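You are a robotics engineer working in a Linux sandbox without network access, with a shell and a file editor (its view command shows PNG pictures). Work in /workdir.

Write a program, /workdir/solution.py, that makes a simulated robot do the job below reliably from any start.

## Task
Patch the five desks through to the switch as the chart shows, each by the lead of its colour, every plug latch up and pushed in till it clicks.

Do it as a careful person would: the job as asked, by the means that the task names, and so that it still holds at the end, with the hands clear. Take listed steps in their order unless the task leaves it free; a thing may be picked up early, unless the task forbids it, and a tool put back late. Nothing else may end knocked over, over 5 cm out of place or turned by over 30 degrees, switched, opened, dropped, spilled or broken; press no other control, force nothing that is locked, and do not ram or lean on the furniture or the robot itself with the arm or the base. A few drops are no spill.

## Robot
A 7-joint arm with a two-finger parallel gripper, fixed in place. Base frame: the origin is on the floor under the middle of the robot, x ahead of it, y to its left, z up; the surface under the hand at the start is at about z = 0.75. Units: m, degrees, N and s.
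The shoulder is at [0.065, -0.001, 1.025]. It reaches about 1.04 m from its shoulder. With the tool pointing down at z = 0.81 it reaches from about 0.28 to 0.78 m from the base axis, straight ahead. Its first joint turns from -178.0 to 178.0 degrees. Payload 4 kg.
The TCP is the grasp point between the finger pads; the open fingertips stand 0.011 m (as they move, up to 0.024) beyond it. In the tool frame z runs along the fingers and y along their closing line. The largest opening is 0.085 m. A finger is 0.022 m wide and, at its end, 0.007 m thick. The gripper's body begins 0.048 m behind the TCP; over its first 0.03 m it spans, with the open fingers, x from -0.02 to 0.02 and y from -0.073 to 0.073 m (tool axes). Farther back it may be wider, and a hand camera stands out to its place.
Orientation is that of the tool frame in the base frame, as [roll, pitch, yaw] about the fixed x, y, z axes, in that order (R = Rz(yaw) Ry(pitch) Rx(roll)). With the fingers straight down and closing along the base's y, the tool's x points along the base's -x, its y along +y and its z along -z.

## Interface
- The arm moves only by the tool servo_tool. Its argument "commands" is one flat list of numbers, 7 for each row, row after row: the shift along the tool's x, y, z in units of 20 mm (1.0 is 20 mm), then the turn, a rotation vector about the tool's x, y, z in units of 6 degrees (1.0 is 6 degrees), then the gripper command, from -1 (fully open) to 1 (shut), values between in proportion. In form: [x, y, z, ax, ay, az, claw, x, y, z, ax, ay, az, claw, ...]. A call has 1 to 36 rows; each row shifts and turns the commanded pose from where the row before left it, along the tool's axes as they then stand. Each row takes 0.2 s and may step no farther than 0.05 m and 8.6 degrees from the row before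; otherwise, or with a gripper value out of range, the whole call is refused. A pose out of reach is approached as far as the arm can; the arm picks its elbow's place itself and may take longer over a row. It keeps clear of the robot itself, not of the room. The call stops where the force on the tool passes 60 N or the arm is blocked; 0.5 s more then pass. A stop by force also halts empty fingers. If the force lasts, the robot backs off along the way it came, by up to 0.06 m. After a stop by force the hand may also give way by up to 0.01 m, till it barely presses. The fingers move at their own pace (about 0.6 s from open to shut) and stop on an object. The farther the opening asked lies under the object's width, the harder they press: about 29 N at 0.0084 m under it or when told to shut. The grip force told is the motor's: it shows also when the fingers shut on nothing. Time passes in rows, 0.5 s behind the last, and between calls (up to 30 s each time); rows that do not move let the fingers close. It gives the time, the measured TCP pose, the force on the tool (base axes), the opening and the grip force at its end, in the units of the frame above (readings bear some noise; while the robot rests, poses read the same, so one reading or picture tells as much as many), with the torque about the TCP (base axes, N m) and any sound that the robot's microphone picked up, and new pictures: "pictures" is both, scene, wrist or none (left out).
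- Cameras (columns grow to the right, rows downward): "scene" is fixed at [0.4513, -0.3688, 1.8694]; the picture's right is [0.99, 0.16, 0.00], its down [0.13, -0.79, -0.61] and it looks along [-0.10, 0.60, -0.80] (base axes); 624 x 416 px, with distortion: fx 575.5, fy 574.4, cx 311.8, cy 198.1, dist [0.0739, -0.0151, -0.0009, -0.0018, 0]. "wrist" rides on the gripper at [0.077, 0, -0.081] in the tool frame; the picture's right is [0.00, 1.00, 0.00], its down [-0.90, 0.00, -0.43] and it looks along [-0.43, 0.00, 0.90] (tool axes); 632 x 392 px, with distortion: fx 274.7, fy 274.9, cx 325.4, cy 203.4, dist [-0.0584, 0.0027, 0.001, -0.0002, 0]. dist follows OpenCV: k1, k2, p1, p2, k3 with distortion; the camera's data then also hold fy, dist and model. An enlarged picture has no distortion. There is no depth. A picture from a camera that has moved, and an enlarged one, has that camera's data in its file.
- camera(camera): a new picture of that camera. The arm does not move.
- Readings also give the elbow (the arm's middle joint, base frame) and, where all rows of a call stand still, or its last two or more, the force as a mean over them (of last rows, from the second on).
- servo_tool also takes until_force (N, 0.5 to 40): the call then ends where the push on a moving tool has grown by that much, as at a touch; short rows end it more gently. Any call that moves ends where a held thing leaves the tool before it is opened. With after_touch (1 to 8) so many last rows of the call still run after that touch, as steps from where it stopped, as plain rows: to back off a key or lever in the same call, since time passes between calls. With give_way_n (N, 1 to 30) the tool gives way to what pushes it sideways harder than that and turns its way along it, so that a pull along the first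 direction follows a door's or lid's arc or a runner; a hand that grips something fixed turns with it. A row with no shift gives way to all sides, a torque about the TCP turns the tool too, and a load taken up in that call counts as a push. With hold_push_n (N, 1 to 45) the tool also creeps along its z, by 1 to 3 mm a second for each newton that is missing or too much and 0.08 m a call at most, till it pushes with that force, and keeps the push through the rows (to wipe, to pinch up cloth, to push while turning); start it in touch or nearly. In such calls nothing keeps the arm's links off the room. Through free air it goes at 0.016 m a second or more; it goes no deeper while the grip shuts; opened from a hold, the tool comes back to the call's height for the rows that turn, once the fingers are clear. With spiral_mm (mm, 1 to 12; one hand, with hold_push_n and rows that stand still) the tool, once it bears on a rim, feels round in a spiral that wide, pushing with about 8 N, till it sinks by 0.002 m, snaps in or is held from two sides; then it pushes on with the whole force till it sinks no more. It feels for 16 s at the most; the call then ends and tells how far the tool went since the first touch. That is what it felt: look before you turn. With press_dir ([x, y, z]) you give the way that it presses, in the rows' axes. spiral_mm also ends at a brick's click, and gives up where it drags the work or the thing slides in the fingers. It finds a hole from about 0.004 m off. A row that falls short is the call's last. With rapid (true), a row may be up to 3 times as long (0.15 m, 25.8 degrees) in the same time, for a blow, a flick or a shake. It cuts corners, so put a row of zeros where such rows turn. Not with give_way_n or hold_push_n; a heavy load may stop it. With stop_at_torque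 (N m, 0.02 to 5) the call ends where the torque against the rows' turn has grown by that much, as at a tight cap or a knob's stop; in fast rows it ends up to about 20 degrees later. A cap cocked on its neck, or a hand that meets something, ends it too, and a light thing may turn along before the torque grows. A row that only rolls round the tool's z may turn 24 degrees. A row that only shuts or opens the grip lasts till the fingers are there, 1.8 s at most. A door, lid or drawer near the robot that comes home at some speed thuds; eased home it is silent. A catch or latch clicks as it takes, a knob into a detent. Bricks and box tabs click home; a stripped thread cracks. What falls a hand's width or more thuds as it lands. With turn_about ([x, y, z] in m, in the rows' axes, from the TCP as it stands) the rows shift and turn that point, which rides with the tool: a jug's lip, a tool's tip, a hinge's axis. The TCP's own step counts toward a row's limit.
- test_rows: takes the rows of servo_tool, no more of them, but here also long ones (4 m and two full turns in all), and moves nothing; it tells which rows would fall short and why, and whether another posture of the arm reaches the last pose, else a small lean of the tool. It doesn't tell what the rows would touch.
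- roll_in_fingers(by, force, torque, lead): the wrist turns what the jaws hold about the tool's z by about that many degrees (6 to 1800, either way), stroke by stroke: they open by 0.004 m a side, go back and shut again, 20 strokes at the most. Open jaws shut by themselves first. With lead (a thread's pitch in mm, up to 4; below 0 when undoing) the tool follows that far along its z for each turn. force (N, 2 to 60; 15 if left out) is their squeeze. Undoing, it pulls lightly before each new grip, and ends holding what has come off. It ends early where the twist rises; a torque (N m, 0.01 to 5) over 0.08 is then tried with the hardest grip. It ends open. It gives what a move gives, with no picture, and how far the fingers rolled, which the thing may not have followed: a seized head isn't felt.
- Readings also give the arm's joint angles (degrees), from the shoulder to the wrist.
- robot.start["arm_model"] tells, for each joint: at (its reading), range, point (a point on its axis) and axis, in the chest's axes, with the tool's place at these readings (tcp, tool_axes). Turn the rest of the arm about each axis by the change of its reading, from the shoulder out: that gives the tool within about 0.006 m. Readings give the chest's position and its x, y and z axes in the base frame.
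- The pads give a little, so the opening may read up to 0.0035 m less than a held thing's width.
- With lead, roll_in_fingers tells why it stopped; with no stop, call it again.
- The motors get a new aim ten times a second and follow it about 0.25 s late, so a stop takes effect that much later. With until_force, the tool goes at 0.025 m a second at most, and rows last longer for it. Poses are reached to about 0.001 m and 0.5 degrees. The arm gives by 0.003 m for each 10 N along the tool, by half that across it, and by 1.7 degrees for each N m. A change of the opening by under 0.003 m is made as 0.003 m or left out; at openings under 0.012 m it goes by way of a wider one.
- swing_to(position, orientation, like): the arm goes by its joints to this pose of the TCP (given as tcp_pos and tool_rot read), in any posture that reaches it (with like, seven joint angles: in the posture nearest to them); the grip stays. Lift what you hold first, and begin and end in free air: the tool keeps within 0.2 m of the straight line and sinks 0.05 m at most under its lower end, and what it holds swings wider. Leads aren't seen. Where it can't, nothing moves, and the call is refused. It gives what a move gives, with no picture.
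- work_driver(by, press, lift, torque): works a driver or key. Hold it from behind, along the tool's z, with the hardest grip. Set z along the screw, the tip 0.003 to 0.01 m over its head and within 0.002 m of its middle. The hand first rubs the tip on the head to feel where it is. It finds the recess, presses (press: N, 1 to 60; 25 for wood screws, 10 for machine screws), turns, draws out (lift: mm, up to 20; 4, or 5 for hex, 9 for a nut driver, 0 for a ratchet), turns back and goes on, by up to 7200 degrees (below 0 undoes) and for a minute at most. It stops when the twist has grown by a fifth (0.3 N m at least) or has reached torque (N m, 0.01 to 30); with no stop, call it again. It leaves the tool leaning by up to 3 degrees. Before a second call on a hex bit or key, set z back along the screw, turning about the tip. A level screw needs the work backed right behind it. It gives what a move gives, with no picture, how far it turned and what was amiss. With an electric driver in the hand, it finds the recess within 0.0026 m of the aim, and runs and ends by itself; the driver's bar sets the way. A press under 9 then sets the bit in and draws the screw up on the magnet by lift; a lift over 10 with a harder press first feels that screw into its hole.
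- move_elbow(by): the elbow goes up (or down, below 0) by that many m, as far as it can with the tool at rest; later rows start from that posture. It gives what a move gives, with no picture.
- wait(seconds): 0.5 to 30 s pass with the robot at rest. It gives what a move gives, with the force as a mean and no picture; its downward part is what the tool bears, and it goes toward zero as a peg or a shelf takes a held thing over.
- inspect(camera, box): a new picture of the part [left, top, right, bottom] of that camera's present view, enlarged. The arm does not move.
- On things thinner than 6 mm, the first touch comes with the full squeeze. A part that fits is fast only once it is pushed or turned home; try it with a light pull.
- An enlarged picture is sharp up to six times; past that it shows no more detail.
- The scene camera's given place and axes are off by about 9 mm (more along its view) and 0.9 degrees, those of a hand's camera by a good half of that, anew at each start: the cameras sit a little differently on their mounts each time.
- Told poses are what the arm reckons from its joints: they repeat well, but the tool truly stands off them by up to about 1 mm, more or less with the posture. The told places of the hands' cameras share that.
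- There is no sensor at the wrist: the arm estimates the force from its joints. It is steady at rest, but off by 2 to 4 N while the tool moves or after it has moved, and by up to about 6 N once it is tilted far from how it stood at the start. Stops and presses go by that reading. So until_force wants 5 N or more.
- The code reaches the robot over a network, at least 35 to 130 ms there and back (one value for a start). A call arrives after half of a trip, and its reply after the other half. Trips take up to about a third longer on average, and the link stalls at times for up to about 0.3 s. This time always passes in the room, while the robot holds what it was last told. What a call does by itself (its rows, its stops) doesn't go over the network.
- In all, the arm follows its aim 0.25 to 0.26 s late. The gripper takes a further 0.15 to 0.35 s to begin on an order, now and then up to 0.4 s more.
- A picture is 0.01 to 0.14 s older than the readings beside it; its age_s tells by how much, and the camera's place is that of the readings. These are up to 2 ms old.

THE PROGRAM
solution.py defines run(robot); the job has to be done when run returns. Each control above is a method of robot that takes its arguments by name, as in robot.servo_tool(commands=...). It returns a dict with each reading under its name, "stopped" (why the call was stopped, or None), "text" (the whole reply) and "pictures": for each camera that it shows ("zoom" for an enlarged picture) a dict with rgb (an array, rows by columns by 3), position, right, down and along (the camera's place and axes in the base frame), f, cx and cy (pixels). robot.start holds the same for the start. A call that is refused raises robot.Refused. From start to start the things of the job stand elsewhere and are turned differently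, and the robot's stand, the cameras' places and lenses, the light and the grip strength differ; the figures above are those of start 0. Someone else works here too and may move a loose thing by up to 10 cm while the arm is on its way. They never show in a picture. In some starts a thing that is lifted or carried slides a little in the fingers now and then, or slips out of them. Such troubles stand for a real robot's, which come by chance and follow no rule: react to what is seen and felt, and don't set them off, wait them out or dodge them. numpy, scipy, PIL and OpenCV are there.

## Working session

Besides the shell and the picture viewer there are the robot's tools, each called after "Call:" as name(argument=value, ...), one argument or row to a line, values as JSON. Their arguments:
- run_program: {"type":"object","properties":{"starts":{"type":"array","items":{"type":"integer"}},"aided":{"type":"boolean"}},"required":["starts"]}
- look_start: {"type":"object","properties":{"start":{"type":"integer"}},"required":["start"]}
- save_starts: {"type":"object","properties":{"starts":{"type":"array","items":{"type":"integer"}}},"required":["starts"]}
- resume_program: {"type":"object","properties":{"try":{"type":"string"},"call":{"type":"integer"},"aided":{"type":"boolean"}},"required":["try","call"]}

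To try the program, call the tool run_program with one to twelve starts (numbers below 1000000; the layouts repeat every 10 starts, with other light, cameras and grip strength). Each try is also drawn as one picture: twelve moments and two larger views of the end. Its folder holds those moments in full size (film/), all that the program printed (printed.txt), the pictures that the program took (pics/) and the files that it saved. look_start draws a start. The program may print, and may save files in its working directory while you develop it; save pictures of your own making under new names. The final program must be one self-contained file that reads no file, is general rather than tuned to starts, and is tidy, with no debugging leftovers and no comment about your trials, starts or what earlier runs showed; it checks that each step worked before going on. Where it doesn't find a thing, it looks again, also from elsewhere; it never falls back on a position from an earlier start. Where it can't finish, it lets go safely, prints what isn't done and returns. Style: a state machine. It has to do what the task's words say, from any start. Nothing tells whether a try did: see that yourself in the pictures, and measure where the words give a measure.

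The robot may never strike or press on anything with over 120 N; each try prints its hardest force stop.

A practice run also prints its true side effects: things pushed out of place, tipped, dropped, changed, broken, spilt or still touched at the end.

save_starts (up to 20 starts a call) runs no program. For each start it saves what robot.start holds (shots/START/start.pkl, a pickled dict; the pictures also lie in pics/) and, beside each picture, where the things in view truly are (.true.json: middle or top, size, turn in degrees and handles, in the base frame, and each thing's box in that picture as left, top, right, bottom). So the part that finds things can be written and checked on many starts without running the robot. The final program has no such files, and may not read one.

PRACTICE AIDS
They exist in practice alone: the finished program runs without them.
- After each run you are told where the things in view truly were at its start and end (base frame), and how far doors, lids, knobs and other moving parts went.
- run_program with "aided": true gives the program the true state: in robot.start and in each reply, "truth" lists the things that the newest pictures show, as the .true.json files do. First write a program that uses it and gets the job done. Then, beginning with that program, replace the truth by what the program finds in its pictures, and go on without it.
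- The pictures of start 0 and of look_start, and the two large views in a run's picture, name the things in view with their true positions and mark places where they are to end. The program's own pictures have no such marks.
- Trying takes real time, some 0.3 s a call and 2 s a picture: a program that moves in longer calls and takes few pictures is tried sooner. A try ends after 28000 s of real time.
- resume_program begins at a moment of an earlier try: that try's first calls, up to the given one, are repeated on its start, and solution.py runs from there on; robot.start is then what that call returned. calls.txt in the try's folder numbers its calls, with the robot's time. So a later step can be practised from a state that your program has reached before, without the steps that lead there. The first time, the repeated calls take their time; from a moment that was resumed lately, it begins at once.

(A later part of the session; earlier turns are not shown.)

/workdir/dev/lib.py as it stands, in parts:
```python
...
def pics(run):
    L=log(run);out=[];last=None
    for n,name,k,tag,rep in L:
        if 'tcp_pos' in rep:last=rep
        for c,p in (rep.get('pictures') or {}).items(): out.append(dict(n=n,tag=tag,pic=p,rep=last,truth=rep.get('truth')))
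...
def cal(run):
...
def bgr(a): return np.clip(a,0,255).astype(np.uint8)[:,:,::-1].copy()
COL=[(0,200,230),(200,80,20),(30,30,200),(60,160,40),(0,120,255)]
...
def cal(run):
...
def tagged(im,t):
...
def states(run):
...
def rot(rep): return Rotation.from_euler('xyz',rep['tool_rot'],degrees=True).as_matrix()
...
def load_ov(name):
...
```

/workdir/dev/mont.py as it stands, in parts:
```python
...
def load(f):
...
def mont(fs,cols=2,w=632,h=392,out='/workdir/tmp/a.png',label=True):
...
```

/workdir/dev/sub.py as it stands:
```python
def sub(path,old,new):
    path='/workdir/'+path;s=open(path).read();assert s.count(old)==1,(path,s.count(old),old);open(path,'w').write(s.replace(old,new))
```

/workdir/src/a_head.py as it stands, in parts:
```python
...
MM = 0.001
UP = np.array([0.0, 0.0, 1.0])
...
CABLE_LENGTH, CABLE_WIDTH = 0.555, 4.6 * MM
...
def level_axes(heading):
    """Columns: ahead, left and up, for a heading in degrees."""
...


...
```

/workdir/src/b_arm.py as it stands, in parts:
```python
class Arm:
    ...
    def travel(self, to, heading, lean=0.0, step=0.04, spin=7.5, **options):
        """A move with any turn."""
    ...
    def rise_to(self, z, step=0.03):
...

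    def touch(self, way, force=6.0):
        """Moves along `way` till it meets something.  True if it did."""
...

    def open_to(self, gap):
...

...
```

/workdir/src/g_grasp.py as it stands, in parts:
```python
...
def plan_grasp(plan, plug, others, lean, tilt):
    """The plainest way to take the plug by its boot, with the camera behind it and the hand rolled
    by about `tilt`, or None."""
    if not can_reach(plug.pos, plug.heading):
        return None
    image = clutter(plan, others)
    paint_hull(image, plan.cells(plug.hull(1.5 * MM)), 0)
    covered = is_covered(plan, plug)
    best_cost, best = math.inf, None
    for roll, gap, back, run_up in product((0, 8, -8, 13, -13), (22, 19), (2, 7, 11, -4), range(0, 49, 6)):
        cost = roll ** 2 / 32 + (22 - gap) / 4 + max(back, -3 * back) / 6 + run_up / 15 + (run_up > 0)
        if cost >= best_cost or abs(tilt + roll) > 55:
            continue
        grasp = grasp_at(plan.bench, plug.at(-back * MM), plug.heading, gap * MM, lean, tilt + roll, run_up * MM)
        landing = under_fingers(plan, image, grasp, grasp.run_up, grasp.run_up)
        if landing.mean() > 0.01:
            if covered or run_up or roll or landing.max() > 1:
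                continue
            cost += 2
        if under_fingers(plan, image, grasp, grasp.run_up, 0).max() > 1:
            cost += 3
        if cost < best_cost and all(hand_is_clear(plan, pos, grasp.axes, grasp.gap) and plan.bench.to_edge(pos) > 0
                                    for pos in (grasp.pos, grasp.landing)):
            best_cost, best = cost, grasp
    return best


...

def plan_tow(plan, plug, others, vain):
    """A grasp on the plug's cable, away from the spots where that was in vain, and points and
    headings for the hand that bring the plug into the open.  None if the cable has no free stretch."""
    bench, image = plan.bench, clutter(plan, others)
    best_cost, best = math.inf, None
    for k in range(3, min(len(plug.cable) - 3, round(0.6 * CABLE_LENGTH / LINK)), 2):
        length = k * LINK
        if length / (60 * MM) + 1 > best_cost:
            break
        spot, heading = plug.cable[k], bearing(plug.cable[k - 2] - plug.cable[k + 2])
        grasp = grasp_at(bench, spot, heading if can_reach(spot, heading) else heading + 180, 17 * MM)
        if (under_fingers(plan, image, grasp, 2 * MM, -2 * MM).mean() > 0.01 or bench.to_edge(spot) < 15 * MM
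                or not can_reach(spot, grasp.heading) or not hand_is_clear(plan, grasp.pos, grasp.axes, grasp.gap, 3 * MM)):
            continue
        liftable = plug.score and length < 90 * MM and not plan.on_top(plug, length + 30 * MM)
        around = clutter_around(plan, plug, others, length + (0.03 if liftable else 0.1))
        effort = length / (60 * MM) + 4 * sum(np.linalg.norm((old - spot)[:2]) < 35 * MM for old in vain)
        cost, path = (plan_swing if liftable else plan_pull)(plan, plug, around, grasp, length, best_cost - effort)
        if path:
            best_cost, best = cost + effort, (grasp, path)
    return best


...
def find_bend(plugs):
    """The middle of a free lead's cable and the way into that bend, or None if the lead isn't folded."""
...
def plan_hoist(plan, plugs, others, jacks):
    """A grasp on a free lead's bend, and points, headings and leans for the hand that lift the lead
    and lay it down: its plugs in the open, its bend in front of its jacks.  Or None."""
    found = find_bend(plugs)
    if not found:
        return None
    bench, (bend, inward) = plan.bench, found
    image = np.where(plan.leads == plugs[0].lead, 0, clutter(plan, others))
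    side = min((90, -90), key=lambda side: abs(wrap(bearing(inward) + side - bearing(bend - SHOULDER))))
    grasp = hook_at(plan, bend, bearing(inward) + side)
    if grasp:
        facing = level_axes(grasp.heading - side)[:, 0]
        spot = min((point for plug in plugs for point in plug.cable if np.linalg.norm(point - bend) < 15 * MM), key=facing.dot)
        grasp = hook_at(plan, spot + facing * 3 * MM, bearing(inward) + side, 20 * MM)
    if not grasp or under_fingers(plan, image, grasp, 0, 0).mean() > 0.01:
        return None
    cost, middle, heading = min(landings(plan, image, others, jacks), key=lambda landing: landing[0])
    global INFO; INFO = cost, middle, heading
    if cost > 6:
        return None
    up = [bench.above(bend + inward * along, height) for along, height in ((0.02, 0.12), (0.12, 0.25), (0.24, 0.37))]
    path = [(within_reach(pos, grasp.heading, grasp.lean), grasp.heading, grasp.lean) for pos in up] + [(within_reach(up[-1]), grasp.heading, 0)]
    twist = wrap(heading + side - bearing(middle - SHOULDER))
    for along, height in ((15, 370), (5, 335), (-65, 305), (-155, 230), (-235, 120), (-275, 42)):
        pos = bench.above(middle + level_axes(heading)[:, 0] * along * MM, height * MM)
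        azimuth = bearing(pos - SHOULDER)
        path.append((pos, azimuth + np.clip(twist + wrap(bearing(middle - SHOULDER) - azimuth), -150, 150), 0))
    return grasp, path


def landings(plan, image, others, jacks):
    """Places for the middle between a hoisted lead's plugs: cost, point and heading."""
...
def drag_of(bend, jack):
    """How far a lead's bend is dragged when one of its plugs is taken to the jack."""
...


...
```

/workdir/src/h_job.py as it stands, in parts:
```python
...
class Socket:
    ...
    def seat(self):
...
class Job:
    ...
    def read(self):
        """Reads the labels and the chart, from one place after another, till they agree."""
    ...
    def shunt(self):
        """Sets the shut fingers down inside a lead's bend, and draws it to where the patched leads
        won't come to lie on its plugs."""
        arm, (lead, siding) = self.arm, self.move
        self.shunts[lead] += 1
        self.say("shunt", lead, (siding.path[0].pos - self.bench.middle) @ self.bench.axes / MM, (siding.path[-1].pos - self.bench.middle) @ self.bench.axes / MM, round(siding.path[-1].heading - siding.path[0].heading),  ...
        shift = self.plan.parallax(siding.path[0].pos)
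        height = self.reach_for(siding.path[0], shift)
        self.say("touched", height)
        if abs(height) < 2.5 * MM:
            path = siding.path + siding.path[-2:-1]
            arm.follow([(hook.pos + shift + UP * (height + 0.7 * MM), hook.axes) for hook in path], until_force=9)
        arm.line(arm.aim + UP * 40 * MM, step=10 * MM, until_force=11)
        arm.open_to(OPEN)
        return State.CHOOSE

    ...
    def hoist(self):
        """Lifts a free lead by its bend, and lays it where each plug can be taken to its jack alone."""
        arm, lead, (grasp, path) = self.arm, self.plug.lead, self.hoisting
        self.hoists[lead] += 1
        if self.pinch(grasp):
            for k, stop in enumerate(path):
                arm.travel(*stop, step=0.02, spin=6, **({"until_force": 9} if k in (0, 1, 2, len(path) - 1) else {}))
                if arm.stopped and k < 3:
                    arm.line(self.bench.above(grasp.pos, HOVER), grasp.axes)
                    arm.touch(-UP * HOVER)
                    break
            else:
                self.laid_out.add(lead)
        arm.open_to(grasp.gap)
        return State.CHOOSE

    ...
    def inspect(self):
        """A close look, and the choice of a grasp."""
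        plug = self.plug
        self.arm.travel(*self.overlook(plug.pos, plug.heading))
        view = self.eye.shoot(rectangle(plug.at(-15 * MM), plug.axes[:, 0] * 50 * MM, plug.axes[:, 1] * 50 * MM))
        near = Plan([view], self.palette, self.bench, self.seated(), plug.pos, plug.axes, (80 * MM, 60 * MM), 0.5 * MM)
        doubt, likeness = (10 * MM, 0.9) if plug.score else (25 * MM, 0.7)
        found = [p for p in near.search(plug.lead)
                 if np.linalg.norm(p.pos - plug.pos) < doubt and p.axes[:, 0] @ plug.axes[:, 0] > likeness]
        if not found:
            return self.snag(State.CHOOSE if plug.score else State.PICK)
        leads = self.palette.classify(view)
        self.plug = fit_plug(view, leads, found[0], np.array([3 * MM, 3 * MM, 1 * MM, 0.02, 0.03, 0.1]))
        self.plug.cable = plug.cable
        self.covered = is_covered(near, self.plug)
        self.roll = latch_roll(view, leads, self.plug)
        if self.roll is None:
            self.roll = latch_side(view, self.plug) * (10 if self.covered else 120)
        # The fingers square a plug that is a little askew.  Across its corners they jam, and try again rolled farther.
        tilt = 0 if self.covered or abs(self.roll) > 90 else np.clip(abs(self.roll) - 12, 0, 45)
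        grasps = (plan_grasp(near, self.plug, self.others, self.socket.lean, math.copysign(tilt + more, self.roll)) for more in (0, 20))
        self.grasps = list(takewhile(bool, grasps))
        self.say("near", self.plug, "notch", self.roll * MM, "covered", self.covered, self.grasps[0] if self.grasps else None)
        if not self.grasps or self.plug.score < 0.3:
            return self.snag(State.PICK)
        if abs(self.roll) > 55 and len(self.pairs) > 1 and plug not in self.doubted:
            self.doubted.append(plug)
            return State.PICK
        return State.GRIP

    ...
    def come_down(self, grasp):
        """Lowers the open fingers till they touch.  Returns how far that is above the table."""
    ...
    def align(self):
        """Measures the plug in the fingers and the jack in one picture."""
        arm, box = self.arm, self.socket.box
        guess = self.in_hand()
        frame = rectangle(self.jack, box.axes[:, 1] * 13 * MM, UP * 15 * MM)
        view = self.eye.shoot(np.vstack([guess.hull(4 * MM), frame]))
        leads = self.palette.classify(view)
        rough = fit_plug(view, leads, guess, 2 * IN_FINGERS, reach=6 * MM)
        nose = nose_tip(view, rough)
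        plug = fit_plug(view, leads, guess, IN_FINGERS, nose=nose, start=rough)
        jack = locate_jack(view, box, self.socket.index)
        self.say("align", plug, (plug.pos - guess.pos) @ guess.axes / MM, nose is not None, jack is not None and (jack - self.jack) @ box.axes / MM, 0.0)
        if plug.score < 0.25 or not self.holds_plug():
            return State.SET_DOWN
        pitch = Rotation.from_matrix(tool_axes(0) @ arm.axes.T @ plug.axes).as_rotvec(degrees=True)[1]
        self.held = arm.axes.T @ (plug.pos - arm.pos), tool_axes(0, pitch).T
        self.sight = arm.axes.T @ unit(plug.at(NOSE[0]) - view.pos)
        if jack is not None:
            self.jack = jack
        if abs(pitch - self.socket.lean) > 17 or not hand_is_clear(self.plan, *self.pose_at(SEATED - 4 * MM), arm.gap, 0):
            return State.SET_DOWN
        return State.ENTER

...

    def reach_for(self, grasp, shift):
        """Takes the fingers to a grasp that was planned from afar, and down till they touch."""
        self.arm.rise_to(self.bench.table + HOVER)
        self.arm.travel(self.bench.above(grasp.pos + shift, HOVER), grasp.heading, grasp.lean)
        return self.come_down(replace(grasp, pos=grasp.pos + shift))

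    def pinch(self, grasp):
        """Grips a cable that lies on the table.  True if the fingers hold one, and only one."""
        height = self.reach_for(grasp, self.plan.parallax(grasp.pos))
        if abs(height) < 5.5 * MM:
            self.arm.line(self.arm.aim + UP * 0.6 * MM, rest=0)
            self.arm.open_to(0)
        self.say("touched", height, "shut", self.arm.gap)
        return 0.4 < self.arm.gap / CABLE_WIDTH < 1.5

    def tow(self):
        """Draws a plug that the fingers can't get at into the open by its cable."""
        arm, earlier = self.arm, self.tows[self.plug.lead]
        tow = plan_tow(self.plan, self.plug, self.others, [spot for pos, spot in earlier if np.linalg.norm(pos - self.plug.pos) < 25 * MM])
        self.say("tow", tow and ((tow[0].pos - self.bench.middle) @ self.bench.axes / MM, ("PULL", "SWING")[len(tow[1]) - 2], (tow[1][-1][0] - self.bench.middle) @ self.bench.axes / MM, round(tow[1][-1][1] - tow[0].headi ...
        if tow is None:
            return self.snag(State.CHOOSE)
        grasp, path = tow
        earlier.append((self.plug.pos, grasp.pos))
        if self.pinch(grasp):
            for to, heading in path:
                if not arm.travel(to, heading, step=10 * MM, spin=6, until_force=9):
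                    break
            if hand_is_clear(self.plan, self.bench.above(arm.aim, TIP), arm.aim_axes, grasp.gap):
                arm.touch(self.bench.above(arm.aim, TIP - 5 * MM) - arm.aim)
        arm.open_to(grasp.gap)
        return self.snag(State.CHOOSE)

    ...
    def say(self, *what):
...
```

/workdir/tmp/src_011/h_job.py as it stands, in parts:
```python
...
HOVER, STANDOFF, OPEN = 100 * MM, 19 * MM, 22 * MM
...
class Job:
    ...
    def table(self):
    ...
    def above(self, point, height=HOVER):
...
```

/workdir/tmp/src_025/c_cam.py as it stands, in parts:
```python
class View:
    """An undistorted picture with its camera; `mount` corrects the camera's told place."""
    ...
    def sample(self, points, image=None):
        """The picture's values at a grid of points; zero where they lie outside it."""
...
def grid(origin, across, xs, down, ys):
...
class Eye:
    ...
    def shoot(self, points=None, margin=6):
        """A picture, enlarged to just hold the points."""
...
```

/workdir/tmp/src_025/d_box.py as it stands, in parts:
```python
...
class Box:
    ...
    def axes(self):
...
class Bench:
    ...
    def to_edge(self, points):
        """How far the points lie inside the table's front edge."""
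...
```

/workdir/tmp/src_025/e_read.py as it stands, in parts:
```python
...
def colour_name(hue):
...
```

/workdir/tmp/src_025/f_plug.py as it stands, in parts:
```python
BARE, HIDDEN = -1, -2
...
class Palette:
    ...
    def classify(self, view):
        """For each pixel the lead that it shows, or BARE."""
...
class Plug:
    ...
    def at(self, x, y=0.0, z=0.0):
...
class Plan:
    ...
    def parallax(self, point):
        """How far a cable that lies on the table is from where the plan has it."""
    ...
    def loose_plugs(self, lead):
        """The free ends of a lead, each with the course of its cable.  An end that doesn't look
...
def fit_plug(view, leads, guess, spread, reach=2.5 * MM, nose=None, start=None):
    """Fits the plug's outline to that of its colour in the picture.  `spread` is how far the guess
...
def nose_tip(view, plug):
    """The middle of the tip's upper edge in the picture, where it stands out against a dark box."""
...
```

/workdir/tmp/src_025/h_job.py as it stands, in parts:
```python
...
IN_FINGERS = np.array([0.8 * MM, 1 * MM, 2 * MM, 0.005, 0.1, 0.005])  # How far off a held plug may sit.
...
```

View /workdir/tmp/a.png

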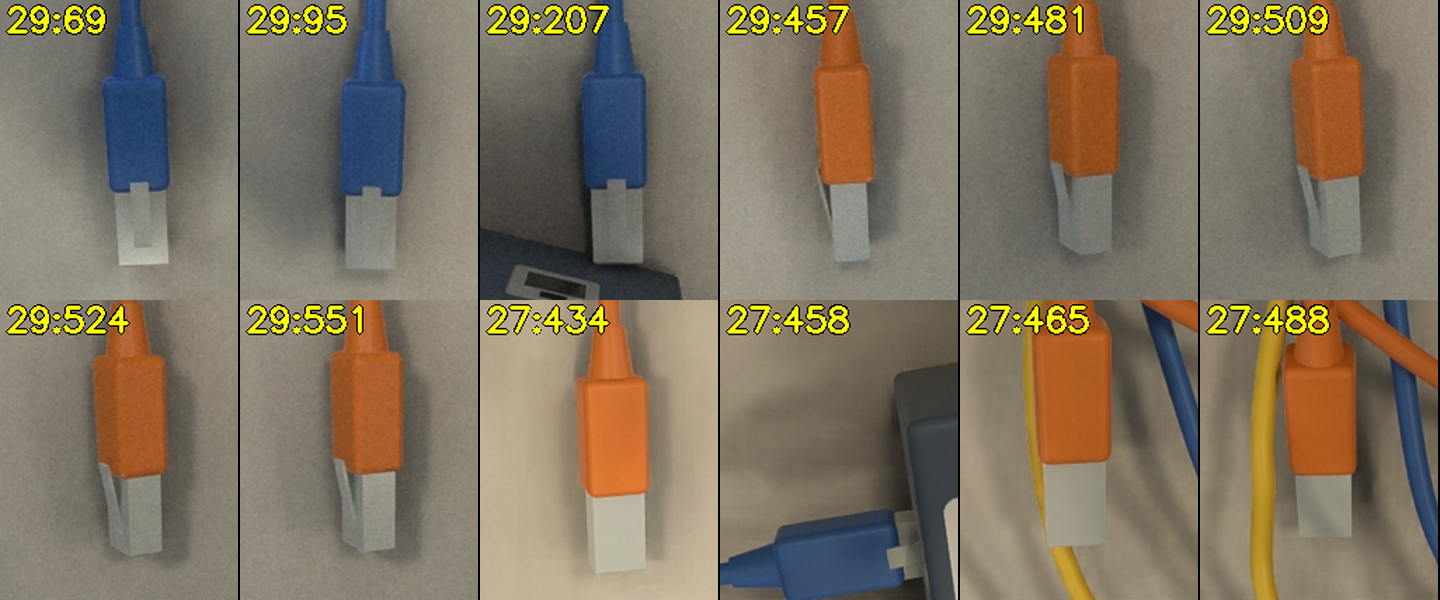

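```bash
cd /workdir && sed -n '235,347p' src/f_plug.py; cat > dev/t29.py <<'E'
# ALIGN pictures with the colour mask: RUN:n,n
exec(open('/workdir/dev/lib.py').read())
ims=[]
for a in sys.argv[1:]:
    run,ks=a.split(':');P=pics(run);m,B,pal=cal(run);sel=[p for p in P if p['tag'] in('ALIGN','RELEASE')]
    for k in ks.split(','):
        p=min([p for p in sel if p['n']>=int(k)],key=lambda p:p['n']);v=View(p['pic'],m);im=bgr(p['pic']['rgb']*1.3);ld=pal.classify(v)
        im2=im.copy()//2
        for j in range(5): im2[ld==j]=COL[j]
        ims+=[tagged(im,f"{run[-2:]}:{p['n']}"),im2]
mont(ims,4,400,300)
E
grep -n "seat" runs/025_start130/notes.txt | sed -n 7,8p; grep -n "seat" runs/025_start132/notes.txt | sed -n 7,8p; python3 dev/t29.py 025_start129:70,95 025_start130:268 025_start132:275,310,525
```

```text
def outside(pixels, shape):
    """How far the pixels lie outside the convex hull of the shape; below zero inside."""
    hull = shape[cv2.convexHull(shape.astype(np.float32), returnPoints=False)[:, 0]]
    edge = np.roll(hull, -1, 0) - hull
    normal = edge[:, ::-1] * [1, -1] / np.linalg.norm(edge, axis=1, keepdims=True)
    return (pixels @ normal.T - (hull * normal).sum(1)).max(1)


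def fit_plug(view, leads, guess, spread, reach=2.5 * MM, nose=None, start=None):
    """Fits the plug's outline to that of its colour in the picture.  `spread` is how far the guess
    may be off (three shifts, three turns, in its own axes); `nose` may give the pixel of the middle
    of its tip's upper edge.  The score is the share of the boot's outline that the picture bears out."""
    def posed(x):
        return Plug(guess.lead, guess.at(*x[:3]), guess.axes @ Rotation.from_rotvec(x[3:6]).as_matrix())

    def distances(x, pixels):
        plug = posed(x)
        return np.min([outside(pixels, view.project(plug.pos + s @ plug.axes.T)) for s in BOOT_SHAPES], 0) * pixel + x[6]

    def residuals(x, pixels, limit):
        misses = np.tanh(distances(x, pixels) / limit) * limit / (0.2 * MM) * math.sqrt(pixel / (8 * MM))
        parts = [misses, x[:6] / spread, [x[6] / (0.3 * MM)]]
        if nose is not None:
            parts.append((view.project(posed(x).at(NOSE[0], 0, NOSE[2])) - nose) * pixel / (0.07 * MM))
        return np.concatenate(parts)

    own = np.uint8(leads == guess.lead)
    outlines, _ = cv2.findContours(cv2.morphologyEx(own, cv2.MORPH_CLOSE, np.ones((3, 3))), cv2.RETR_LIST, cv2.CHAIN_APPROX_NONE)
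    if not outlines:
        return Plug(guess.lead, guess.pos, guess.axes)
    rim = np.concatenate(outlines)[:, 0]
    foreign = cv2.dilate(np.uint8((leads >= 0) & (leads != guess.lead)), np.ones((5, 5)))
    rim = rim[(foreign[rim[:, 1], rim[:, 0]] == 0) & (rim > 0).all(1) & (rim < np.array(own.shape[::-1]) - 1).all(1)].astype(float)
    pixel = (guess.pos - view.pos) @ view.axes[:, 2] / view.f
    x = np.zeros(7)
    if start is not None:
        x[:6] = *((start.pos - guess.pos) @ guess.axes), *Rotation.from_matrix(guess.axes.T @ start.axes).as_rotvec()
    for limit in (reach, reach / 2, 0.6 * MM):
        near = rim[np.abs(distances(x, rim)) < 1.5 * limit]
        x = least_squares(residuals, x, args=(near, limit), x_scale=[MM, MM, MM, 0.05, 0.05, 0.05, MM], max_nfev=12).x
    plug = posed(x)
    outline = cv2.convexHull(view.project(plug.pos + BOOT_SHAPES[0] @ plug.axes.T).astype(np.float32))
    on_boot = np.abs(outside(rim, outline[:, 0].astype(float)) * pixel + x[6]) < 0.5 * MM
    plug.score = on_boot.sum() / cv2.arcLength(outline, True)
    return plug


def latch_roll(view, leads, plug):
    """How far the plug is rolled to its right, told by where the grey latch bites into the boot's
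    colour.  None if it doesn't, as when the plug is on its side or upside down."""
    cell = 0.1 * MM
    xs, ys = np.arange(20, 170) * cell, np.arange(-110, 111) * cell
    points = grid(plug.at(0, 0, BOOT[2]), plug.axes[:, 0], xs, -plug.axes[:, 1], ys)
    own, bare = (np.uint8(view.sample(points, np.float32(leads == lead)) > 0.5) for lead in (plug.lead, BARE))
    parts, count = ndimage.label(own)
    if not count:
        return None
    boot, hull = parts == np.bincount(parts[parts > 0]).argmax(), np.zeros_like(own)
    paint_hull(hull, np.argwhere(boot)[:, ::-1], 1)
    depths = ndimage.grey_opening((hull & bare)[:, xs > xs[boot.any(0)].max() - 5 * MM].sum(1) * cell, 10)
    if depths.max() < 0.55 * MM:
        return None
    across = ys[depths > 0.55 * depths.max()] - ys[boot.any(1)].mean()
    side = math.copysign(1, across.mean())
    inner = np.clip(min(side * across) / np.hypot(*LATCH[1:]), -1, 1)
    return side * max(math.degrees(math.asin(inner) + math.atan2(*LATCH[1:])), 0)


def latch_side(view, plug):
    """1 if the latch rather shows as a thin line on the plug's right, -1 if on its left."""
    def line_on(side):
        line = np.linspace([11, -7 * side, 0], [20, -5.5 * side, 0], 30) * MM
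        seen = view.sample(plug.pos + (line + patch([0], np.arange(-2.4, 2.5, 0.2))[:, None]) @ plug.axes.T, shades)
        a, b = (np.median(seen[4:-4] - flank, 1) for flank in (seen[:-8], seen[8:]))
        return np.maximum(np.minimum(a, b), np.minimum(-a, -b)).max()

    shades = np.log(view.rgb + 15)
    return max(1, -1, key=line_on)


def nose_tip(view, plug):
    """The middle of the tip's upper edge in the picture, where it stands out against a dark box."""
    grey = view.rgb.mean(2)
    top, (ahead, left, _) = plug.at(0, 0, NOSE[2]), plug.axes.T
    steps, inside = np.arange(-3.5, 3.5, 0.05) * MM, np.arange(-4.5, 4.6, 0.5) * MM
    profile = view.sample(grid(top, ahead, NOSE[0] + steps, left, inside), grey).mean(0)
    if profile[:20].mean() < 1.4 * profile.min():
        return None
    tip = NOSE[0] + edge_between(ndimage.gaussian_filter1d(profile, 2), steps)
    steps, inside = np.arange(-1.2, 1.2, 0.03) * MM, tip - np.arange(1, 4, 0.25) * MM
    corners = []
    for side in (left, -left):
        profile = view.sample(grid(top, side, NOSE[1] + steps, ahead, inside), grey).mean(0)
        corners.append(top + ahead * tip + side * (NOSE[1] + edge_between(ndimage.gaussian_filter1d(profile, 2), steps)))
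    return view.project(np.mean(corners, 0))


def locate_jack(view, box, index):
    """The middle of the jack's opening in this picture, or None if it isn't there to be seen."""
    def pattern(y, z):
        frame = (np.abs(y) < FRAME_SIZE[0] / 2) & (np.abs(z + JACK_HEIGHT - FRAME_HEIGHT) < FRAME_SIZE[1] / 2)
        opening = (np.abs(y) < 6.55 * MM) & (np.abs(z) < 4.55 * MM)
        notch = (np.abs(y) < 2.85 * MM) & (np.abs(z - 6.6 * MM) < 1.3 * MM)
        return cv2.GaussianBlur(np.float32(frame & ~opening & ~notch), (0, 0), 1.5)

    cell, play = 0.1 * MM, 40
    ys, zs = np.arange(-75 - play, 76 + play) * cell, np.arange(-20 - play, 119 + play) * cell
    seen = view.sample(grid(box.port(index), box.axes[:, 1], ys, UP, zs), np.log(view.rgb.mean(2) + 8))
    likeness = cv2.matchTemplate(seen, pattern(*np.meshgrid(ys[play:-play], zs[play:-play])), cv2.TM_CCOEFF_NORMED)
    _, best, _, (column, row) = cv2.minMaxLoc(likeness)
    return box.port(index) + (box.axes[:, 1] * (column - play) + UP * (row - play)) * cell if best > 0.6 else None


125:    [268] seat P0(0.5330,0.3784,0.7799 y45.4 p-0.0 r-0.1 s0.67) [-2.1  0.3  0. ] 0.0020
134:    [287] seat P0(0.5327,0.3781,0.7799 y45.6 p-0.1 r-0.2 s0.67) [-2.5  0.3  0. ] 0.0020
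138:    [276] seat P0(0.5684,0.3438,0.7799 y46.0 p-0.1 r-0.0 s0.60) [-1.5 -0.1 -0. ] 0.0020
146:    [289] seat P0(0.5681,0.3432,0.7799 y46.0 p-0.1 r-0.1 s0.62) [-2.1 -0.3 -0. ] 0.0020
```

View /workdir/tmp/a.png

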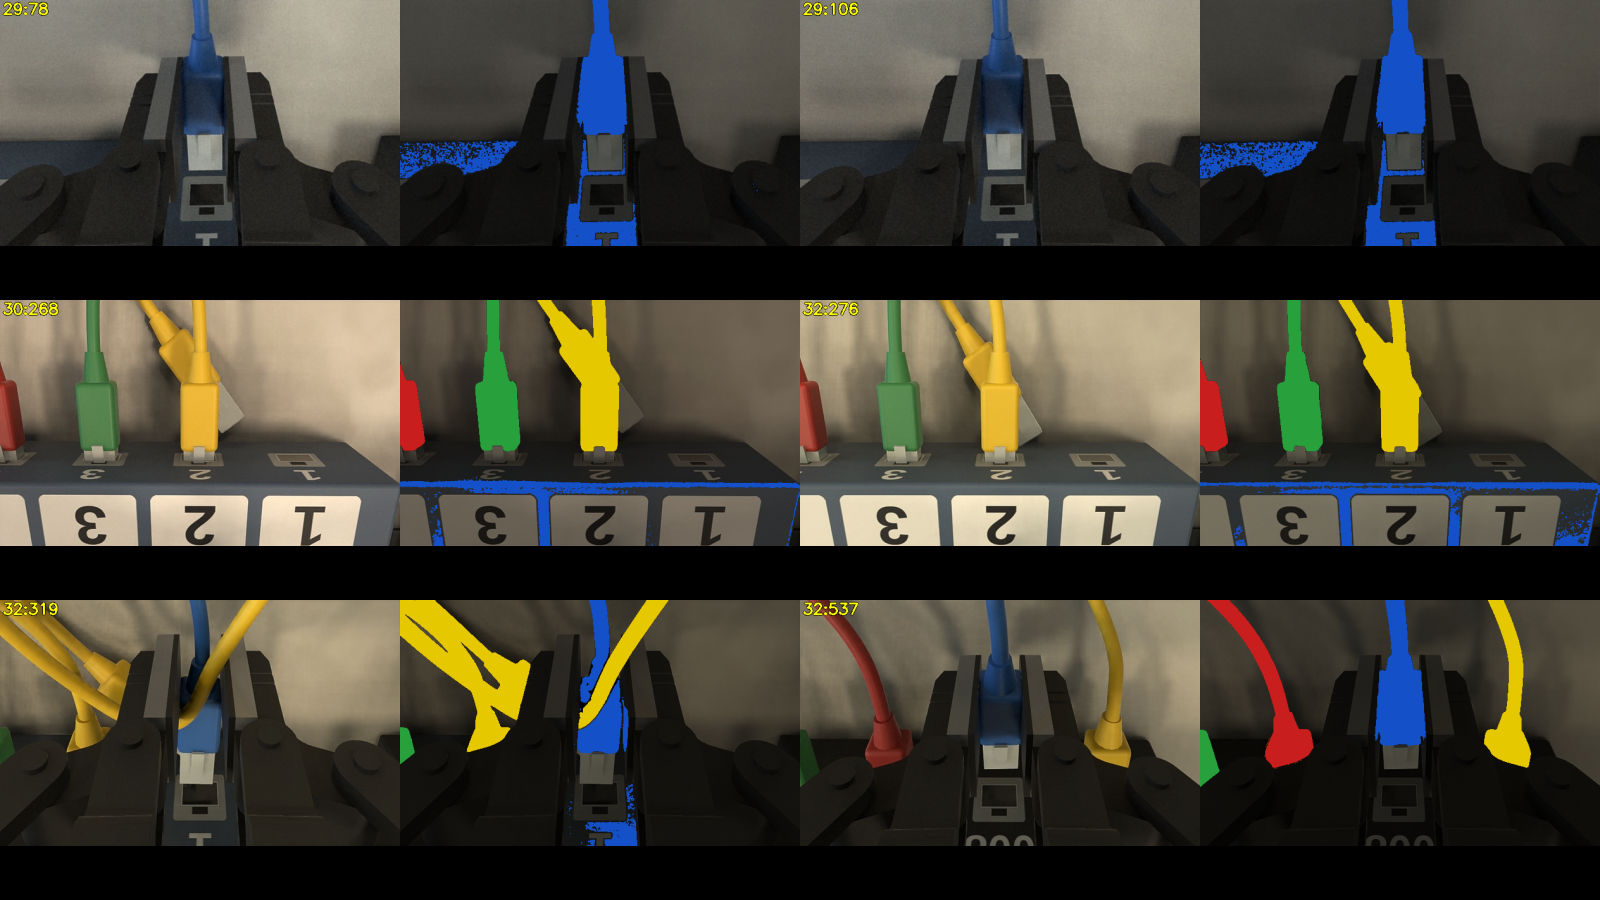

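```bash
cd /workdir && cat dev/al.py dev/al2.py; ls -la tmp/*.pkl | head
```

```text
exec(open('/workdir/dev/lib.py').read())
run=sys.argv[1];P=pics(run);m,B,pal=cal(run)
mont([tagged(bgr(p['pic']['rgb']*1.2),p['n']) for p in P if p['tag']=='ALIGN'][:9],3,560,348)
exec(open('/workdir/dev/lib.py').read())
def recal(P):
    B=[]
    for p in P:
        if p['tag']!='SURVEY':break
        for b in find_boxes(View(p['pic'],np.zeros(6))):
            if all(np.linalg.norm(b.foot-o.foot)>0.1 for o in B):B.append(b)
    B.sort(key=lambda b:-bearing(b.foot));m=np.zeros(6);V=[]
    for p in [p for p in P if p['tag']=='CALIBRATE'][:6]:
        v=View(p['pic'],m);V.append((v,bright_quads(v)));m,B,c,miss=calibrate(V,B,m)
    return m,B
for run in sys.argv[1:]:
    P=pics(run);L=log(run);S=states(run);m0,B0,pal=cal(run);m1,B1=recal(P);print(run)
    for i,st in enumerate(S):
        if st[1]!='ALIGN' or S[i-1][1]!='CARRY':continue
        p=[q for q in P if q['n']==st[0]+1][0];R=rot(p['rep']);pos=np.array(p['rep']['tcp_pos'])
        l,b,k,_,_=[s for s in st[3] if s[4]][0]
        seq=[];j=i
        while S[j][1] in('ALIGN','ENTER'):seq.append(S[j][1][0]);j+=1
        if S[j][1]!='PUSH':print(st[0],'no push');continue
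        fin=[r for n,nm,kw,tag,r in L if n==S[j][0]][0];Rf=rot(fin);pf=np.array(fin['tcp_pos'])
        end=[r for n,nm,kw,tag,r in L if n==S[j+1][0]+1][0]
        out=[]
        for m,B in((m0,B0),(m1,B1)):
            held=st[2]['held'];guess=Plug(l,pos+R@held[0],R@held[1]);v=View(p['pic'],m);leads=pal.classify(v)
            spread=np.array([0.8*MM,1*MM,2*MM,0.005,0.1,0.005])
            rough=fit_plug(v,leads,guess,2*spread,reach=6*MM);nose=nose_tip(v,rough);plug=fit_plug(v,leads,guess,spread,nose=nose,start=rough)
            jack=locate_jack(v,B[b],k)
            if jack is None: out.append('nojack');continue
            tip=R.T@(plug.at(NOSE[0])-pos)
            e=(pf+Rf@tip-jack)@B[b].axes*1e3
            pitch=np.degrees(Rotation.from_matrix(guess.axes.T@plug.axes).as_rotvec()[1])
            out.append(f'in {e.round(1)} d {((plug.pos-guess.pos)@guess.axes*1e3).round(1)} p{pitch:.0f} j{((jack-B[b].port(k))@B[b].axes*1e3).round(1)[1:]}')
        print(st[0],b,k,''.join(seq).ljust(6),' | '.join(out),(np.array(fin['contact_force'])@B[b].axes).round(0))
-rw-r--r-- 1 agent agent  9594006 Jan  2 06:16 tmp/ba.pkl
-rw-r--r-- 1 agent agent 20521102 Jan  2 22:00 tmp/ev.pkl
-rw-r--r-- 1 agent agent   747631 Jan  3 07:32 tmp/rollfits.pkl
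-rw-r--r-- 1 agent agent  1318815 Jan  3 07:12 tmp/twin.pkl
```

```bash
cd /workdir && cat > dev/t30.py <<'E'
# in-hand fits against the truth
exec(open('/workdir/dev/lib.py').read())
import os
from multiprocessing import Pool
cv2.setNumThreads(1)
def cases(run):
    f=f'/workdir/tmp/al_{run}.pkl'
    if os.path.exists(f): return pickle.load(open(f,'rb'))
    P=pics(run);S=states(run);out=[]
    for i,st in enumerate(S):
        if st[1]=='ALIGN' and S[i-1][1]=='CARRY':
            p=[q for q in P if q['n']==st[0]+1]
            if p: out.append((st,p[0]))
    pickle.dump(out,open(f,'wb'));return out
def old(v,leads,guess):
    rough=fit_plug(v,leads,guess,2*IN_FINGERS,reach=6*MM);nose=nose_tip(v,rough);return fit_plug(v,leads,guess,IN_FINGERS,nose=nose,start=rough),nose
def one(run):
    m,B,pal=cal(run);rows=[]
    for st,p in cases(run):
        R=rot(p['rep']);pos=np.array(p['rep']['tcp_pos']);l,b,k,_,_=[s for s in st[3] if s[4]][0]
        held=st[2]['held'];guess=Plug(l,pos+R@held[0],R@held[1]);v=View(p['pic'],m);leads=pal.classify(v)
        c=[t for t in p['truth'] or [] if t['name']==colour_name(pal.hues[l])+' plug']
        if not c: continue
        t=min(c,key=lambda t:np.linalg.norm(t['centre']-guess.pos))
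        if np.linalg.norm(t['centre']-guess.pos)>0.02: continue
        plug,nose=globals()[sys.argv[1]](v,leads,guess)
        rows.append((run[-3:],st[0],l,nose is not None,plug.score,(t['centre']-plug.at(3.9e-3))@plug.axes*1e3,(t['centre']-guess.at(3.9e-3))@guess.axes*1e3,np.degrees(np.arcsin(-plug.axes[2,0])),90-t['tilt']))
    return rows
if __name__=='__main__':
    rows=sum(Pool(2).map(one,[os.path.basename(r) for a in sys.argv[2:] for r in sorted(glob.glob(f'/workdir/runs/{a}*'))]),[])
    E=np.array([r[5] for r in rows]);G=np.array([r[6] for r in rows]);pe=np.array([r[7]-r[8] for r in rows])
    print(len(rows),'err mean',E.mean(0),'sd',E.std(0),'guess mad',np.median(G,0),np.median(abs(G-np.median(G,0)),0)*1.48,'pitch',pe.mean().round(1),pe.std().round(1),'nonose',sum(not r[3] for r in rows))
    for r in rows:
        if abs(r[5][2])>2.5 or not r[3] or abs(r[7]-r[8])>7: print(*r[:4],round(r[4],2),r[5].round(1),'guess',r[6].round(1),round(r[7]),r[8])
E
time OMP_NUM_THREADS=1 python3 dev/t30.py old 025_ 024_
```

```text
229 err mean [ 0.3  -0.12  0.3 ] sd [1.05 0.6  1.33] guess mad [0.35 0.09 0.27] [0.5  0.43 0.57] pitch -0.5 1.8 nonose 5
120 450 0 True 0.64 [-1.1 -0.3  2.6] guess [-0.3  0.1  3.1] 8 9
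125 236 0 True 0.48 [ 6.8  0.4 -6.5] guess [8.4 0.8 1.7] 0 -4
128 142 3 True 0.66 [-1.4 -1.6  2.6] guess [-1.4 -0.5  3.4] -4 -2
128 223 0 False 0.58 [-0.1 -1.2  0.5] guess [-0.2 -0.5  0.4] -5 -3
129 77 1 False 0.57 [-0.6  0.6 -4.9] guess [0.7 0.6 0.1] -8 0
129 105 1 False 0.5 [-0.4  0.1 -3.6] guess [0.6 0.1 0.2] -8 0
129 215 1 False 0.47 [-0.7  0.5 -5. ] guess [ 0.7  0.2 -0.2] -9 0
129 359 0 True 0.64 [ 6.8  0.8 -5.2] guess [7.6 0.8 0. ] 2 0
132 318 1 True 0.5 [ 5.5 -1.1 -8.7] guess [ 8.7 -1.2  1. ] -19 2
132 354 1 True 0.65 [-2.5 -0.3  2.6] guess [-2.1 -0.3  5.6] 1 2
132 536 1 False 0.61 [-1.2 -0.1  2.1] guess [ 0.4 -0.2  6.7] 8 13
105 225 3 True 0.61 [ 2.8 -0.2 -2.8] guess [ 4.  -0.2  0.2] 2 0
108 442 4 True 0.48 [ 4.8 -1.1 -4.4] guess [ 5.7 -0.8 -1.7] 1 -1
109 383 4 True 0.61 [ 4.9 -0.5 -4. ] guess [ 6.  -0.1  0.5] 3 0
111 226 0 True 0.71 [-2.6  0.6  4.2] guess [-3.4  0.5  1.3] 0 3
real	0m16.187s
user	0m28.721s
sys	0m1.605s
```

```bash
cd /workdir && python3 - <<'P'
exec(open('dev/sub.py').read())
sub('dev/t30.py','def one(run):','''def n1(v,leads,guess):
    rough=fit_plug(v,leads,guess,2*IN_FINGERS,reach=6*MM)
    for start in (rough,guess):
        nose=nose_tip(v,start)
        if nose is not None: break
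    return fit_plug(v,leads,guess,IN_FINGERS,nose=nose,start=start),nose
def n2(v,leads,guess):
    k=round(2*MM*v.f/((guess.pos-v.pos)@v.axes[:,2]))|1
    leads=np.where((leads==guess.lead)&(cv2.morphologyEx(np.uint8(leads==guess.lead),cv2.MORPH_OPEN,cv2.getStructuringElement(cv2.MORPH_ELLIPSE,(k,k)))==0),BARE,leads)
    return n1(v,leads,guess)
def one(run):''')
P
for f in n1 n2; do OMP_NUM_THREADS=1 python3 dev/t30.py $f 025_ 024_ | grep -E "err|129|False|132"; done
```

```text
229 err mean [ 0.31 -0.13  0.36] sd [1.05 0.6  1.21] guess mad [0.35 0.09 0.27] [0.5  0.43 0.57] pitch -0.4 1.5 nonose 0
129 359 0 True 0.64 [ 6.8  0.8 -5.2] guess [7.6 0.8 0. ] 2 0
132 318 1 True 0.5 [ 5.5 -1.1 -8.7] guess [ 8.7 -1.2  1. ] -19 2
132 354 1 True 0.65 [-2.5 -0.3  2.6] guess [-2.1 -0.3  5.6] 1 2
229 err mean [ 0.28 -0.13  0.43] sd [1.03 0.6  1.2 ] guess mad [0.35 0.09 0.27] [0.5  0.43 0.57] pitch -0.5 1.6 nonose 0
129 359 0 True 0.63 [ 6.6  0.8 -5.1] guess [7.6 0.8 0. ] 2 0
132 318 1 True 0.43 [ 5.4 -0.9 -8.6] guess [ 8.7 -1.2  1. ] -19 2
132 354 1 True 0.64 [-2.5 -0.3  2.6] guess [-2.1 -0.3  5.6] 0 2
132 536 1 True 0.56 [-0.9 -0.7  2.2] guess [ 0.4 -0.2  6.7] 4 13
```

```bash
cd /workdir && cat src/c_cam.py | sed -n 1,78p | grep -n -A9 -E "def (sample|grid|shoot)"; python3 - <<'P'
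exec(open('dev/sub.py').read())
h='src/h_job.py';g='src/g_grasp.py'
sub(h,'''        rough = fit_plug(view, leads, guess, 2 * IN_FINGERS, reach=6 * MM)
        nose = nose_tip(view, rough)
''','''        for rough in (fit_plug(view, leads, guess, 2 * IN_FINGERS, reach=6 * MM), guess):
            nose = nose_tip(view, rough)
            if nose is not None:
                break
''')
sub(h,'''        tilt = 0 if self.covered or abs(self.roll) > 90 else np.clip(abs(self.roll) - 12, 0, 45)
        grasps = (plan_grasp(near, self.plug, self.others, self.socket.lean, math.copysign(tilt + more, self.roll)) for more in (0, 20))''',
'''        off = self.roll if abs(self.roll) < 48 else self.roll - math.copysign(90, self.roll)
        tilt = 0 if self.covered or abs(self.roll) > 90 else max(abs(off) - 12, 0)
        grasps = (plan_grasp(near, self.plug, self.others, self.socket.lean, math.copysign(tilt + more, off)) for more in (0, 20))''')
sub(h,"if abs(self.roll) > 55 and","if off != self.roll and")
sub(g,"abs(tilt + roll) > 55","abs(tilt + roll) > 42")
sub(h,'''    def reach_for(self, grasp, shift):
        """Takes the fingers to a grasp that was planned from afar, and down till they touch."""
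        self.arm.rise_to(self.bench.table + HOVER)
        self.arm.travel(self.bench.above(grasp.pos + shift, HOVER), grasp.heading, grasp.lean)
        return self.come_down(replace(grasp, pos=grasp.pos + shift))

    def pinch(self, grasp):
        """Grips a cable that lies on the table.  True if the fingers hold one, and only one."""
        height = self.reach_for(grasp, self.plan.parallax(grasp.pos))
        if abs(height) < 5.5 * MM:
            self.arm.line(self.arm.aim + UP * 0.6 * MM, rest=0)
            self.arm.open_to(0)
        self.say("touched", height, "shut", self.arm.gap)
''','''    def hover_over(self, grasp):
        self.arm.rise_to(self.bench.table + HOVER)
        self.arm.travel(self.bench.above(grasp.pos, HOVER), grasp.heading, grasp.lean)

    def pinch(self, grasp, spot):
        """Looks for the cable that was seen at this spot from afar, and grips it.  True if the
        fingers hold it, and it alone."""
        self.hover_over(grasp)
        view, (ahead, left, _), across = self.eye.shoot(), level_axes(grasp.heading).T, np.arange(-25, 25, 0.5) * MM
        line = grid(self.bench.above(spot + self.plan.parallax(spot), CABLE_WIDTH / 2), left, across, ahead, np.zeros(1))
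        seen = across[view.sample(line, np.float32(self.palette.classify(view) == self.plug.lead))[0] > 0.5]
        if not len(seen):
            return False
        shift = seen[np.abs(seen - min(seen, key=abs)) < 1.2 * CABLE_WIDTH].mean()
        height = self.come_down(replace(grasp, pos=grasp.pos + left * shift))
        if abs(height) < 5.5 * MM:
            self.arm.line(self.arm.aim + UP * 0.6 * MM, rest=0)
            self.arm.open_to(0)
        self.say("touched", height, "shut", self.arm.gap, shift)
''')
sub(h,'''        height = self.reach_for(siding.path[0], shift)
''','''        self.hover_over(siding.path[0])
        height = self.come_down(replace(siding.path[0], pos=siding.path[0].pos + shift))
''')
sub(h,"arm, lead, (grasp, path) = self.arm, self.plug.lead, self.hoisting","arm, lead, (grasp, spot, path) = self.arm, self.plug.lead, self.hoisting")
sub(h,'''        if self.pinch(grasp):
            for k''','''        if self.pinch(grasp, spot):
            for k''')
sub(g,'''    return grasp, path


def landings''','''    return grasp, spot, path


def landings''')
sub(g,"best_cost, best = cost + effort, (grasp, path)","best_cost, best = cost + effort, (grasp, spot, path)")
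sub(h,'''        tow = plan_tow(self.plan, self.plug, self.others, [spot for pos, spot in earlier if np.linalg.norm(pos - self.plug.pos) < 25 * MM])
''','''        vain = [spot for pos, spot in earlier if np.linalg.norm(pos - self.plug.pos) < 25 * MM]
        if len(vain) % 2:
            self.plug.cable = other_way_round(self.plug.cable)
        tow = plan_tow(self.plan, self.plug, self.others, vain)
''')
sub(h,'''("PULL", "SWING")[len(tow[1]) - 2], (tow[1][-1][0] - self.bench.middle) @ self.bench.axes / MM, round(tow[1][-1][1] - tow[0].heading)))''','''("PULL", "SWING")[len(tow[2]) - 2], (tow[2][-1][0] - self.bench.middle) @ self.bench.axes / MM, round(tow[2][-1][1] - tow[0].heading)))''')
sub(h,'''        grasp, path = tow
        earlier.append((self.plug.pos, grasp.pos))
        if self.pinch(grasp):''','''        grasp, spot, path = tow
        earlier.append((self.plug.pos, spot))
        if self.pinch(grasp, spot):''')
sub(g,'''def plan_tow(''','''def other_way_round(cable):
    """Where a cable crosses itself at a flat angle, it may as well run round that loop the other way."""
    crossings = np.argwhere(np.triu(cdist(cable, cable) < 1.5 * CABLE_WIDTH, 20))
    start, end = max(crossings, key=lambda crossing: crossing[0] - crossing[1], default=(0, 0))
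    return np.vstack([cable[:start], cable[end:start:-1], cable[end:]])


def plan_tow(''')
P
python3 dev/mk.py 025_start12{0,1,2,3,4,5,6,7,8,9} 025_start13{0,2}; cat > dev/t31.py <<'E'
# offline hoist plans
exec(open('/workdir/dev/lib.py').read())
import os
from multiprocessing import Pool
cv2.setNumThreads(1)
def one(run):
    S=states(run);out=[];seen=set()
    for st in S:
        if st[1]!='INSPECT' or not os.path.exists(f'/workdir/tmp/ov/{run}_{st[0]:03d}.pkl'): continue
        l=st[2]['plug']['lead']
        if l in seen or any(s[0]==l and s[3] for s in st[3]): continue
        seen.add(l);pl,socks,T,vs=load_ov(f'{run}_{st[0]:03d}');b=pl.bench
        ps=sorted(pl.loose_plugs(l),key=lambda p:-b.to_edge(p.pos));others=[q for k in {s.lead for s in socks if not s.filled}-{l} for q in pl.loose_plugs(k)]
        L=lambda p:'(%4.0f,%4.0f)'%tuple(((p-b.middle)@b.axes)[:2]/MM);f=find_bend(ps);jacks=[s.seat().pos for s in socks if s.lead==l]
        if not f: out.append(f'{run[-3:]}:{st[0]} {l} no bend');continue
        d=min(drag_of(f[0],j) for j in jacks)
        if d<0.06: continue
        globals()['INFO']=None;t0=time.time();h=plan_hoist(pl,ps,others,jacks)
        out.append(f'{run[-3:]}:{st[0]} {l} n{len(others)//2} bend{L(f[0])} drag {d*1e3:.0f} '+(f'lean {h[0].lean:.0f}' if h else 'NONE')+(f' cost {INFO[0]:.1f} {L(INFO[1])} {INFO[2]-b.heading:.0f}' if INFO else ''))
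    return out
if __name__=='__main__':
    for o in Pool(2).map(one,[os.path.basename(r) for a in sys.argv[1:] for r in sorted(glob.glob(f'/workdir/runs/{a}*'))]): print('\n'.join(o))
E
time OMP_NUM_THREADS=1 python3 dev/t31.py 025_start12
```

```text
32:    def sample(self, points, image=None):
33-        """The picture's values at a grid of points; zero where they lie outside it."""
34-        pixels = self.project(points).astype(np.float32)
35-        return cv2.remap(self.rgb if image is None else image, pixels[..., 0], pixels[..., 1], cv2.INTER_LINEAR)
36-
37-
38:def grid(origin, across, xs, down, ys):
39-    return origin + np.asarray(xs)[None, :, None] * across + np.asarray(ys)[:, None, None] * down
40-
41-
42-class Eye:
43-    """The wrist camera."""
44-
45-    def __init__(self, robot, arm):
46-        self.robot, self.arm = robot, arm
47-        self.mount = np.zeros(6)
--
54:    def shoot(self, points=None, margin=6):
55-        """A picture, enlarged to just hold the points."""
56-        corner, span = np.zeros(2), self.size
57-        if points is not None:
58-            pos, axes = self.arm.pos + self.arm.axes @ self.offset, self.arm.axes @ self.turn
59-            local = (np.reshape(points, (-1, 3)) - pos) @ axes - self.mount[:3]
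60-            local = local @ Rotation.from_rotvec(self.mount[3:]).as_matrix()
61-            flat = np.clip(local[:, :2] / np.maximum(local[:, 2:], 1e-3), -1.4, 1.4)
62-            pixels = self.centre + self.f * flat * (1 + self.k1 * (flat ** 2).sum(1, keepdims=True))
63-            low, high = pixels.min(0) - margin, pixels.max(0) + margin
120:81 4 n4 bend(-349, 277) drag 93 NONE
120:136 3 n3 bend(-267, 409) drag 67 lean 0 cost 1.3 (-210, 340) 90
120:250 0 n1 bend(-243,-540) drag 194 NONE
120:466 1 n0 bend(-261,-443) drag 152 lean 0 cost 0.2 (-180, 340) 75
121:160 0 n2 bend(-272,-412) drag 102 lean 0 cost 5.1 (-180,-280) -90
121:216 1 n1 bend(-155,-409) drag 74 lean 0 cost 0.4 (-165,-320) -90
121:273 4 n0 bend(-153, 483) drag 143 lean 17 cost 0.2 (-180,-340) -75
122:77 4 n4 bend(-338, 312) drag 105 NONE
122:324 0 n0 bend(-265,-451) drag 129 lean 0 cost 0.2 (-150, 340) 75
123:81 4 n4 bend(-367, 267) drag 102 NONE
123:193 2 no bend
123:278 3 no bend
123:296 1 no bend
124:122 1 n3 bend(-240,-416) drag 117 lean 0 cost 1.0 (-195,-320) -90
124:177 2 n2 bend(-121, 535) drag 74 lean 14 cost 0.8 (-195,-340) -90
124:234 0 n1 bend( -53,-517) drag 119 lean 30 cost 0.5 (-165,-300) -90
124:290 4 n0 bend(-265, 477) drag 184 lean 0 cost 0.2 (-180,-340) -75
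125:80 1 n4 bend(-356,-311) drag 118 NONE
125:195 0 n2 bend( -93,-512) drag 119 lean 0 cost 0.5 (-165,-300) -90
125:256 3 n1 bend(-172, 526) drag 119 lean 22 cost 0.2 (-150,-340) -75
126:91 3 n3 bend(-193, 523) drag 123 lean 0 cost 3.7 (-210, 380) 90
126:198 0 n2 bend( -98,-454) drag 64 lean 0 cost 3.4 (-120,-340) -105
126:258 2 no bend
126:324 1 n0 bend(-183,-516) drag 183 lean 0 cost 0.2 (-150, 340) 75
127:225 0 n2 bend(-228,-538) drag 185 lean 0 cost 1.5 (-120,-340) -105
127:306 1 n1 bend(-255,-420) drag 129 lean 0 cost 0.3 (-150,-340) -90
127:362 4 n0 bend(-207, 462) drag 142 lean 28 cost 0.2 (-150,-340) -75
128:211 0 n2 bend(-178,-539) drag 167 lean 0 cost 0.9 (-150, 260) 90
128:267 1 n1 bend(-240,-410) drag 113 lean 0 cost 0.3 (-150,-340) -90
128:325 4 n0 bend(-229, 456) drag 146 lean 0 cost 0.2 (-150,-340) -75
129:67 1 n4 bend(-365,-293) drag 115 NONE
129:265 2 n2 bend(-175, 534) drag 91 lean 24 cost 1.1 (-195,-340) -90
129:320 0 n1 bend(-112,-524) drag 135 lean 0 cost 0.5 (-150,-300) -90
129:378 4 n0 bend(-268, 468) drag 176 lean 0 cost 0.2 (-150,-340) -75
real	0m35.739s
user	0m58.648s
sys	0m1.258s
```

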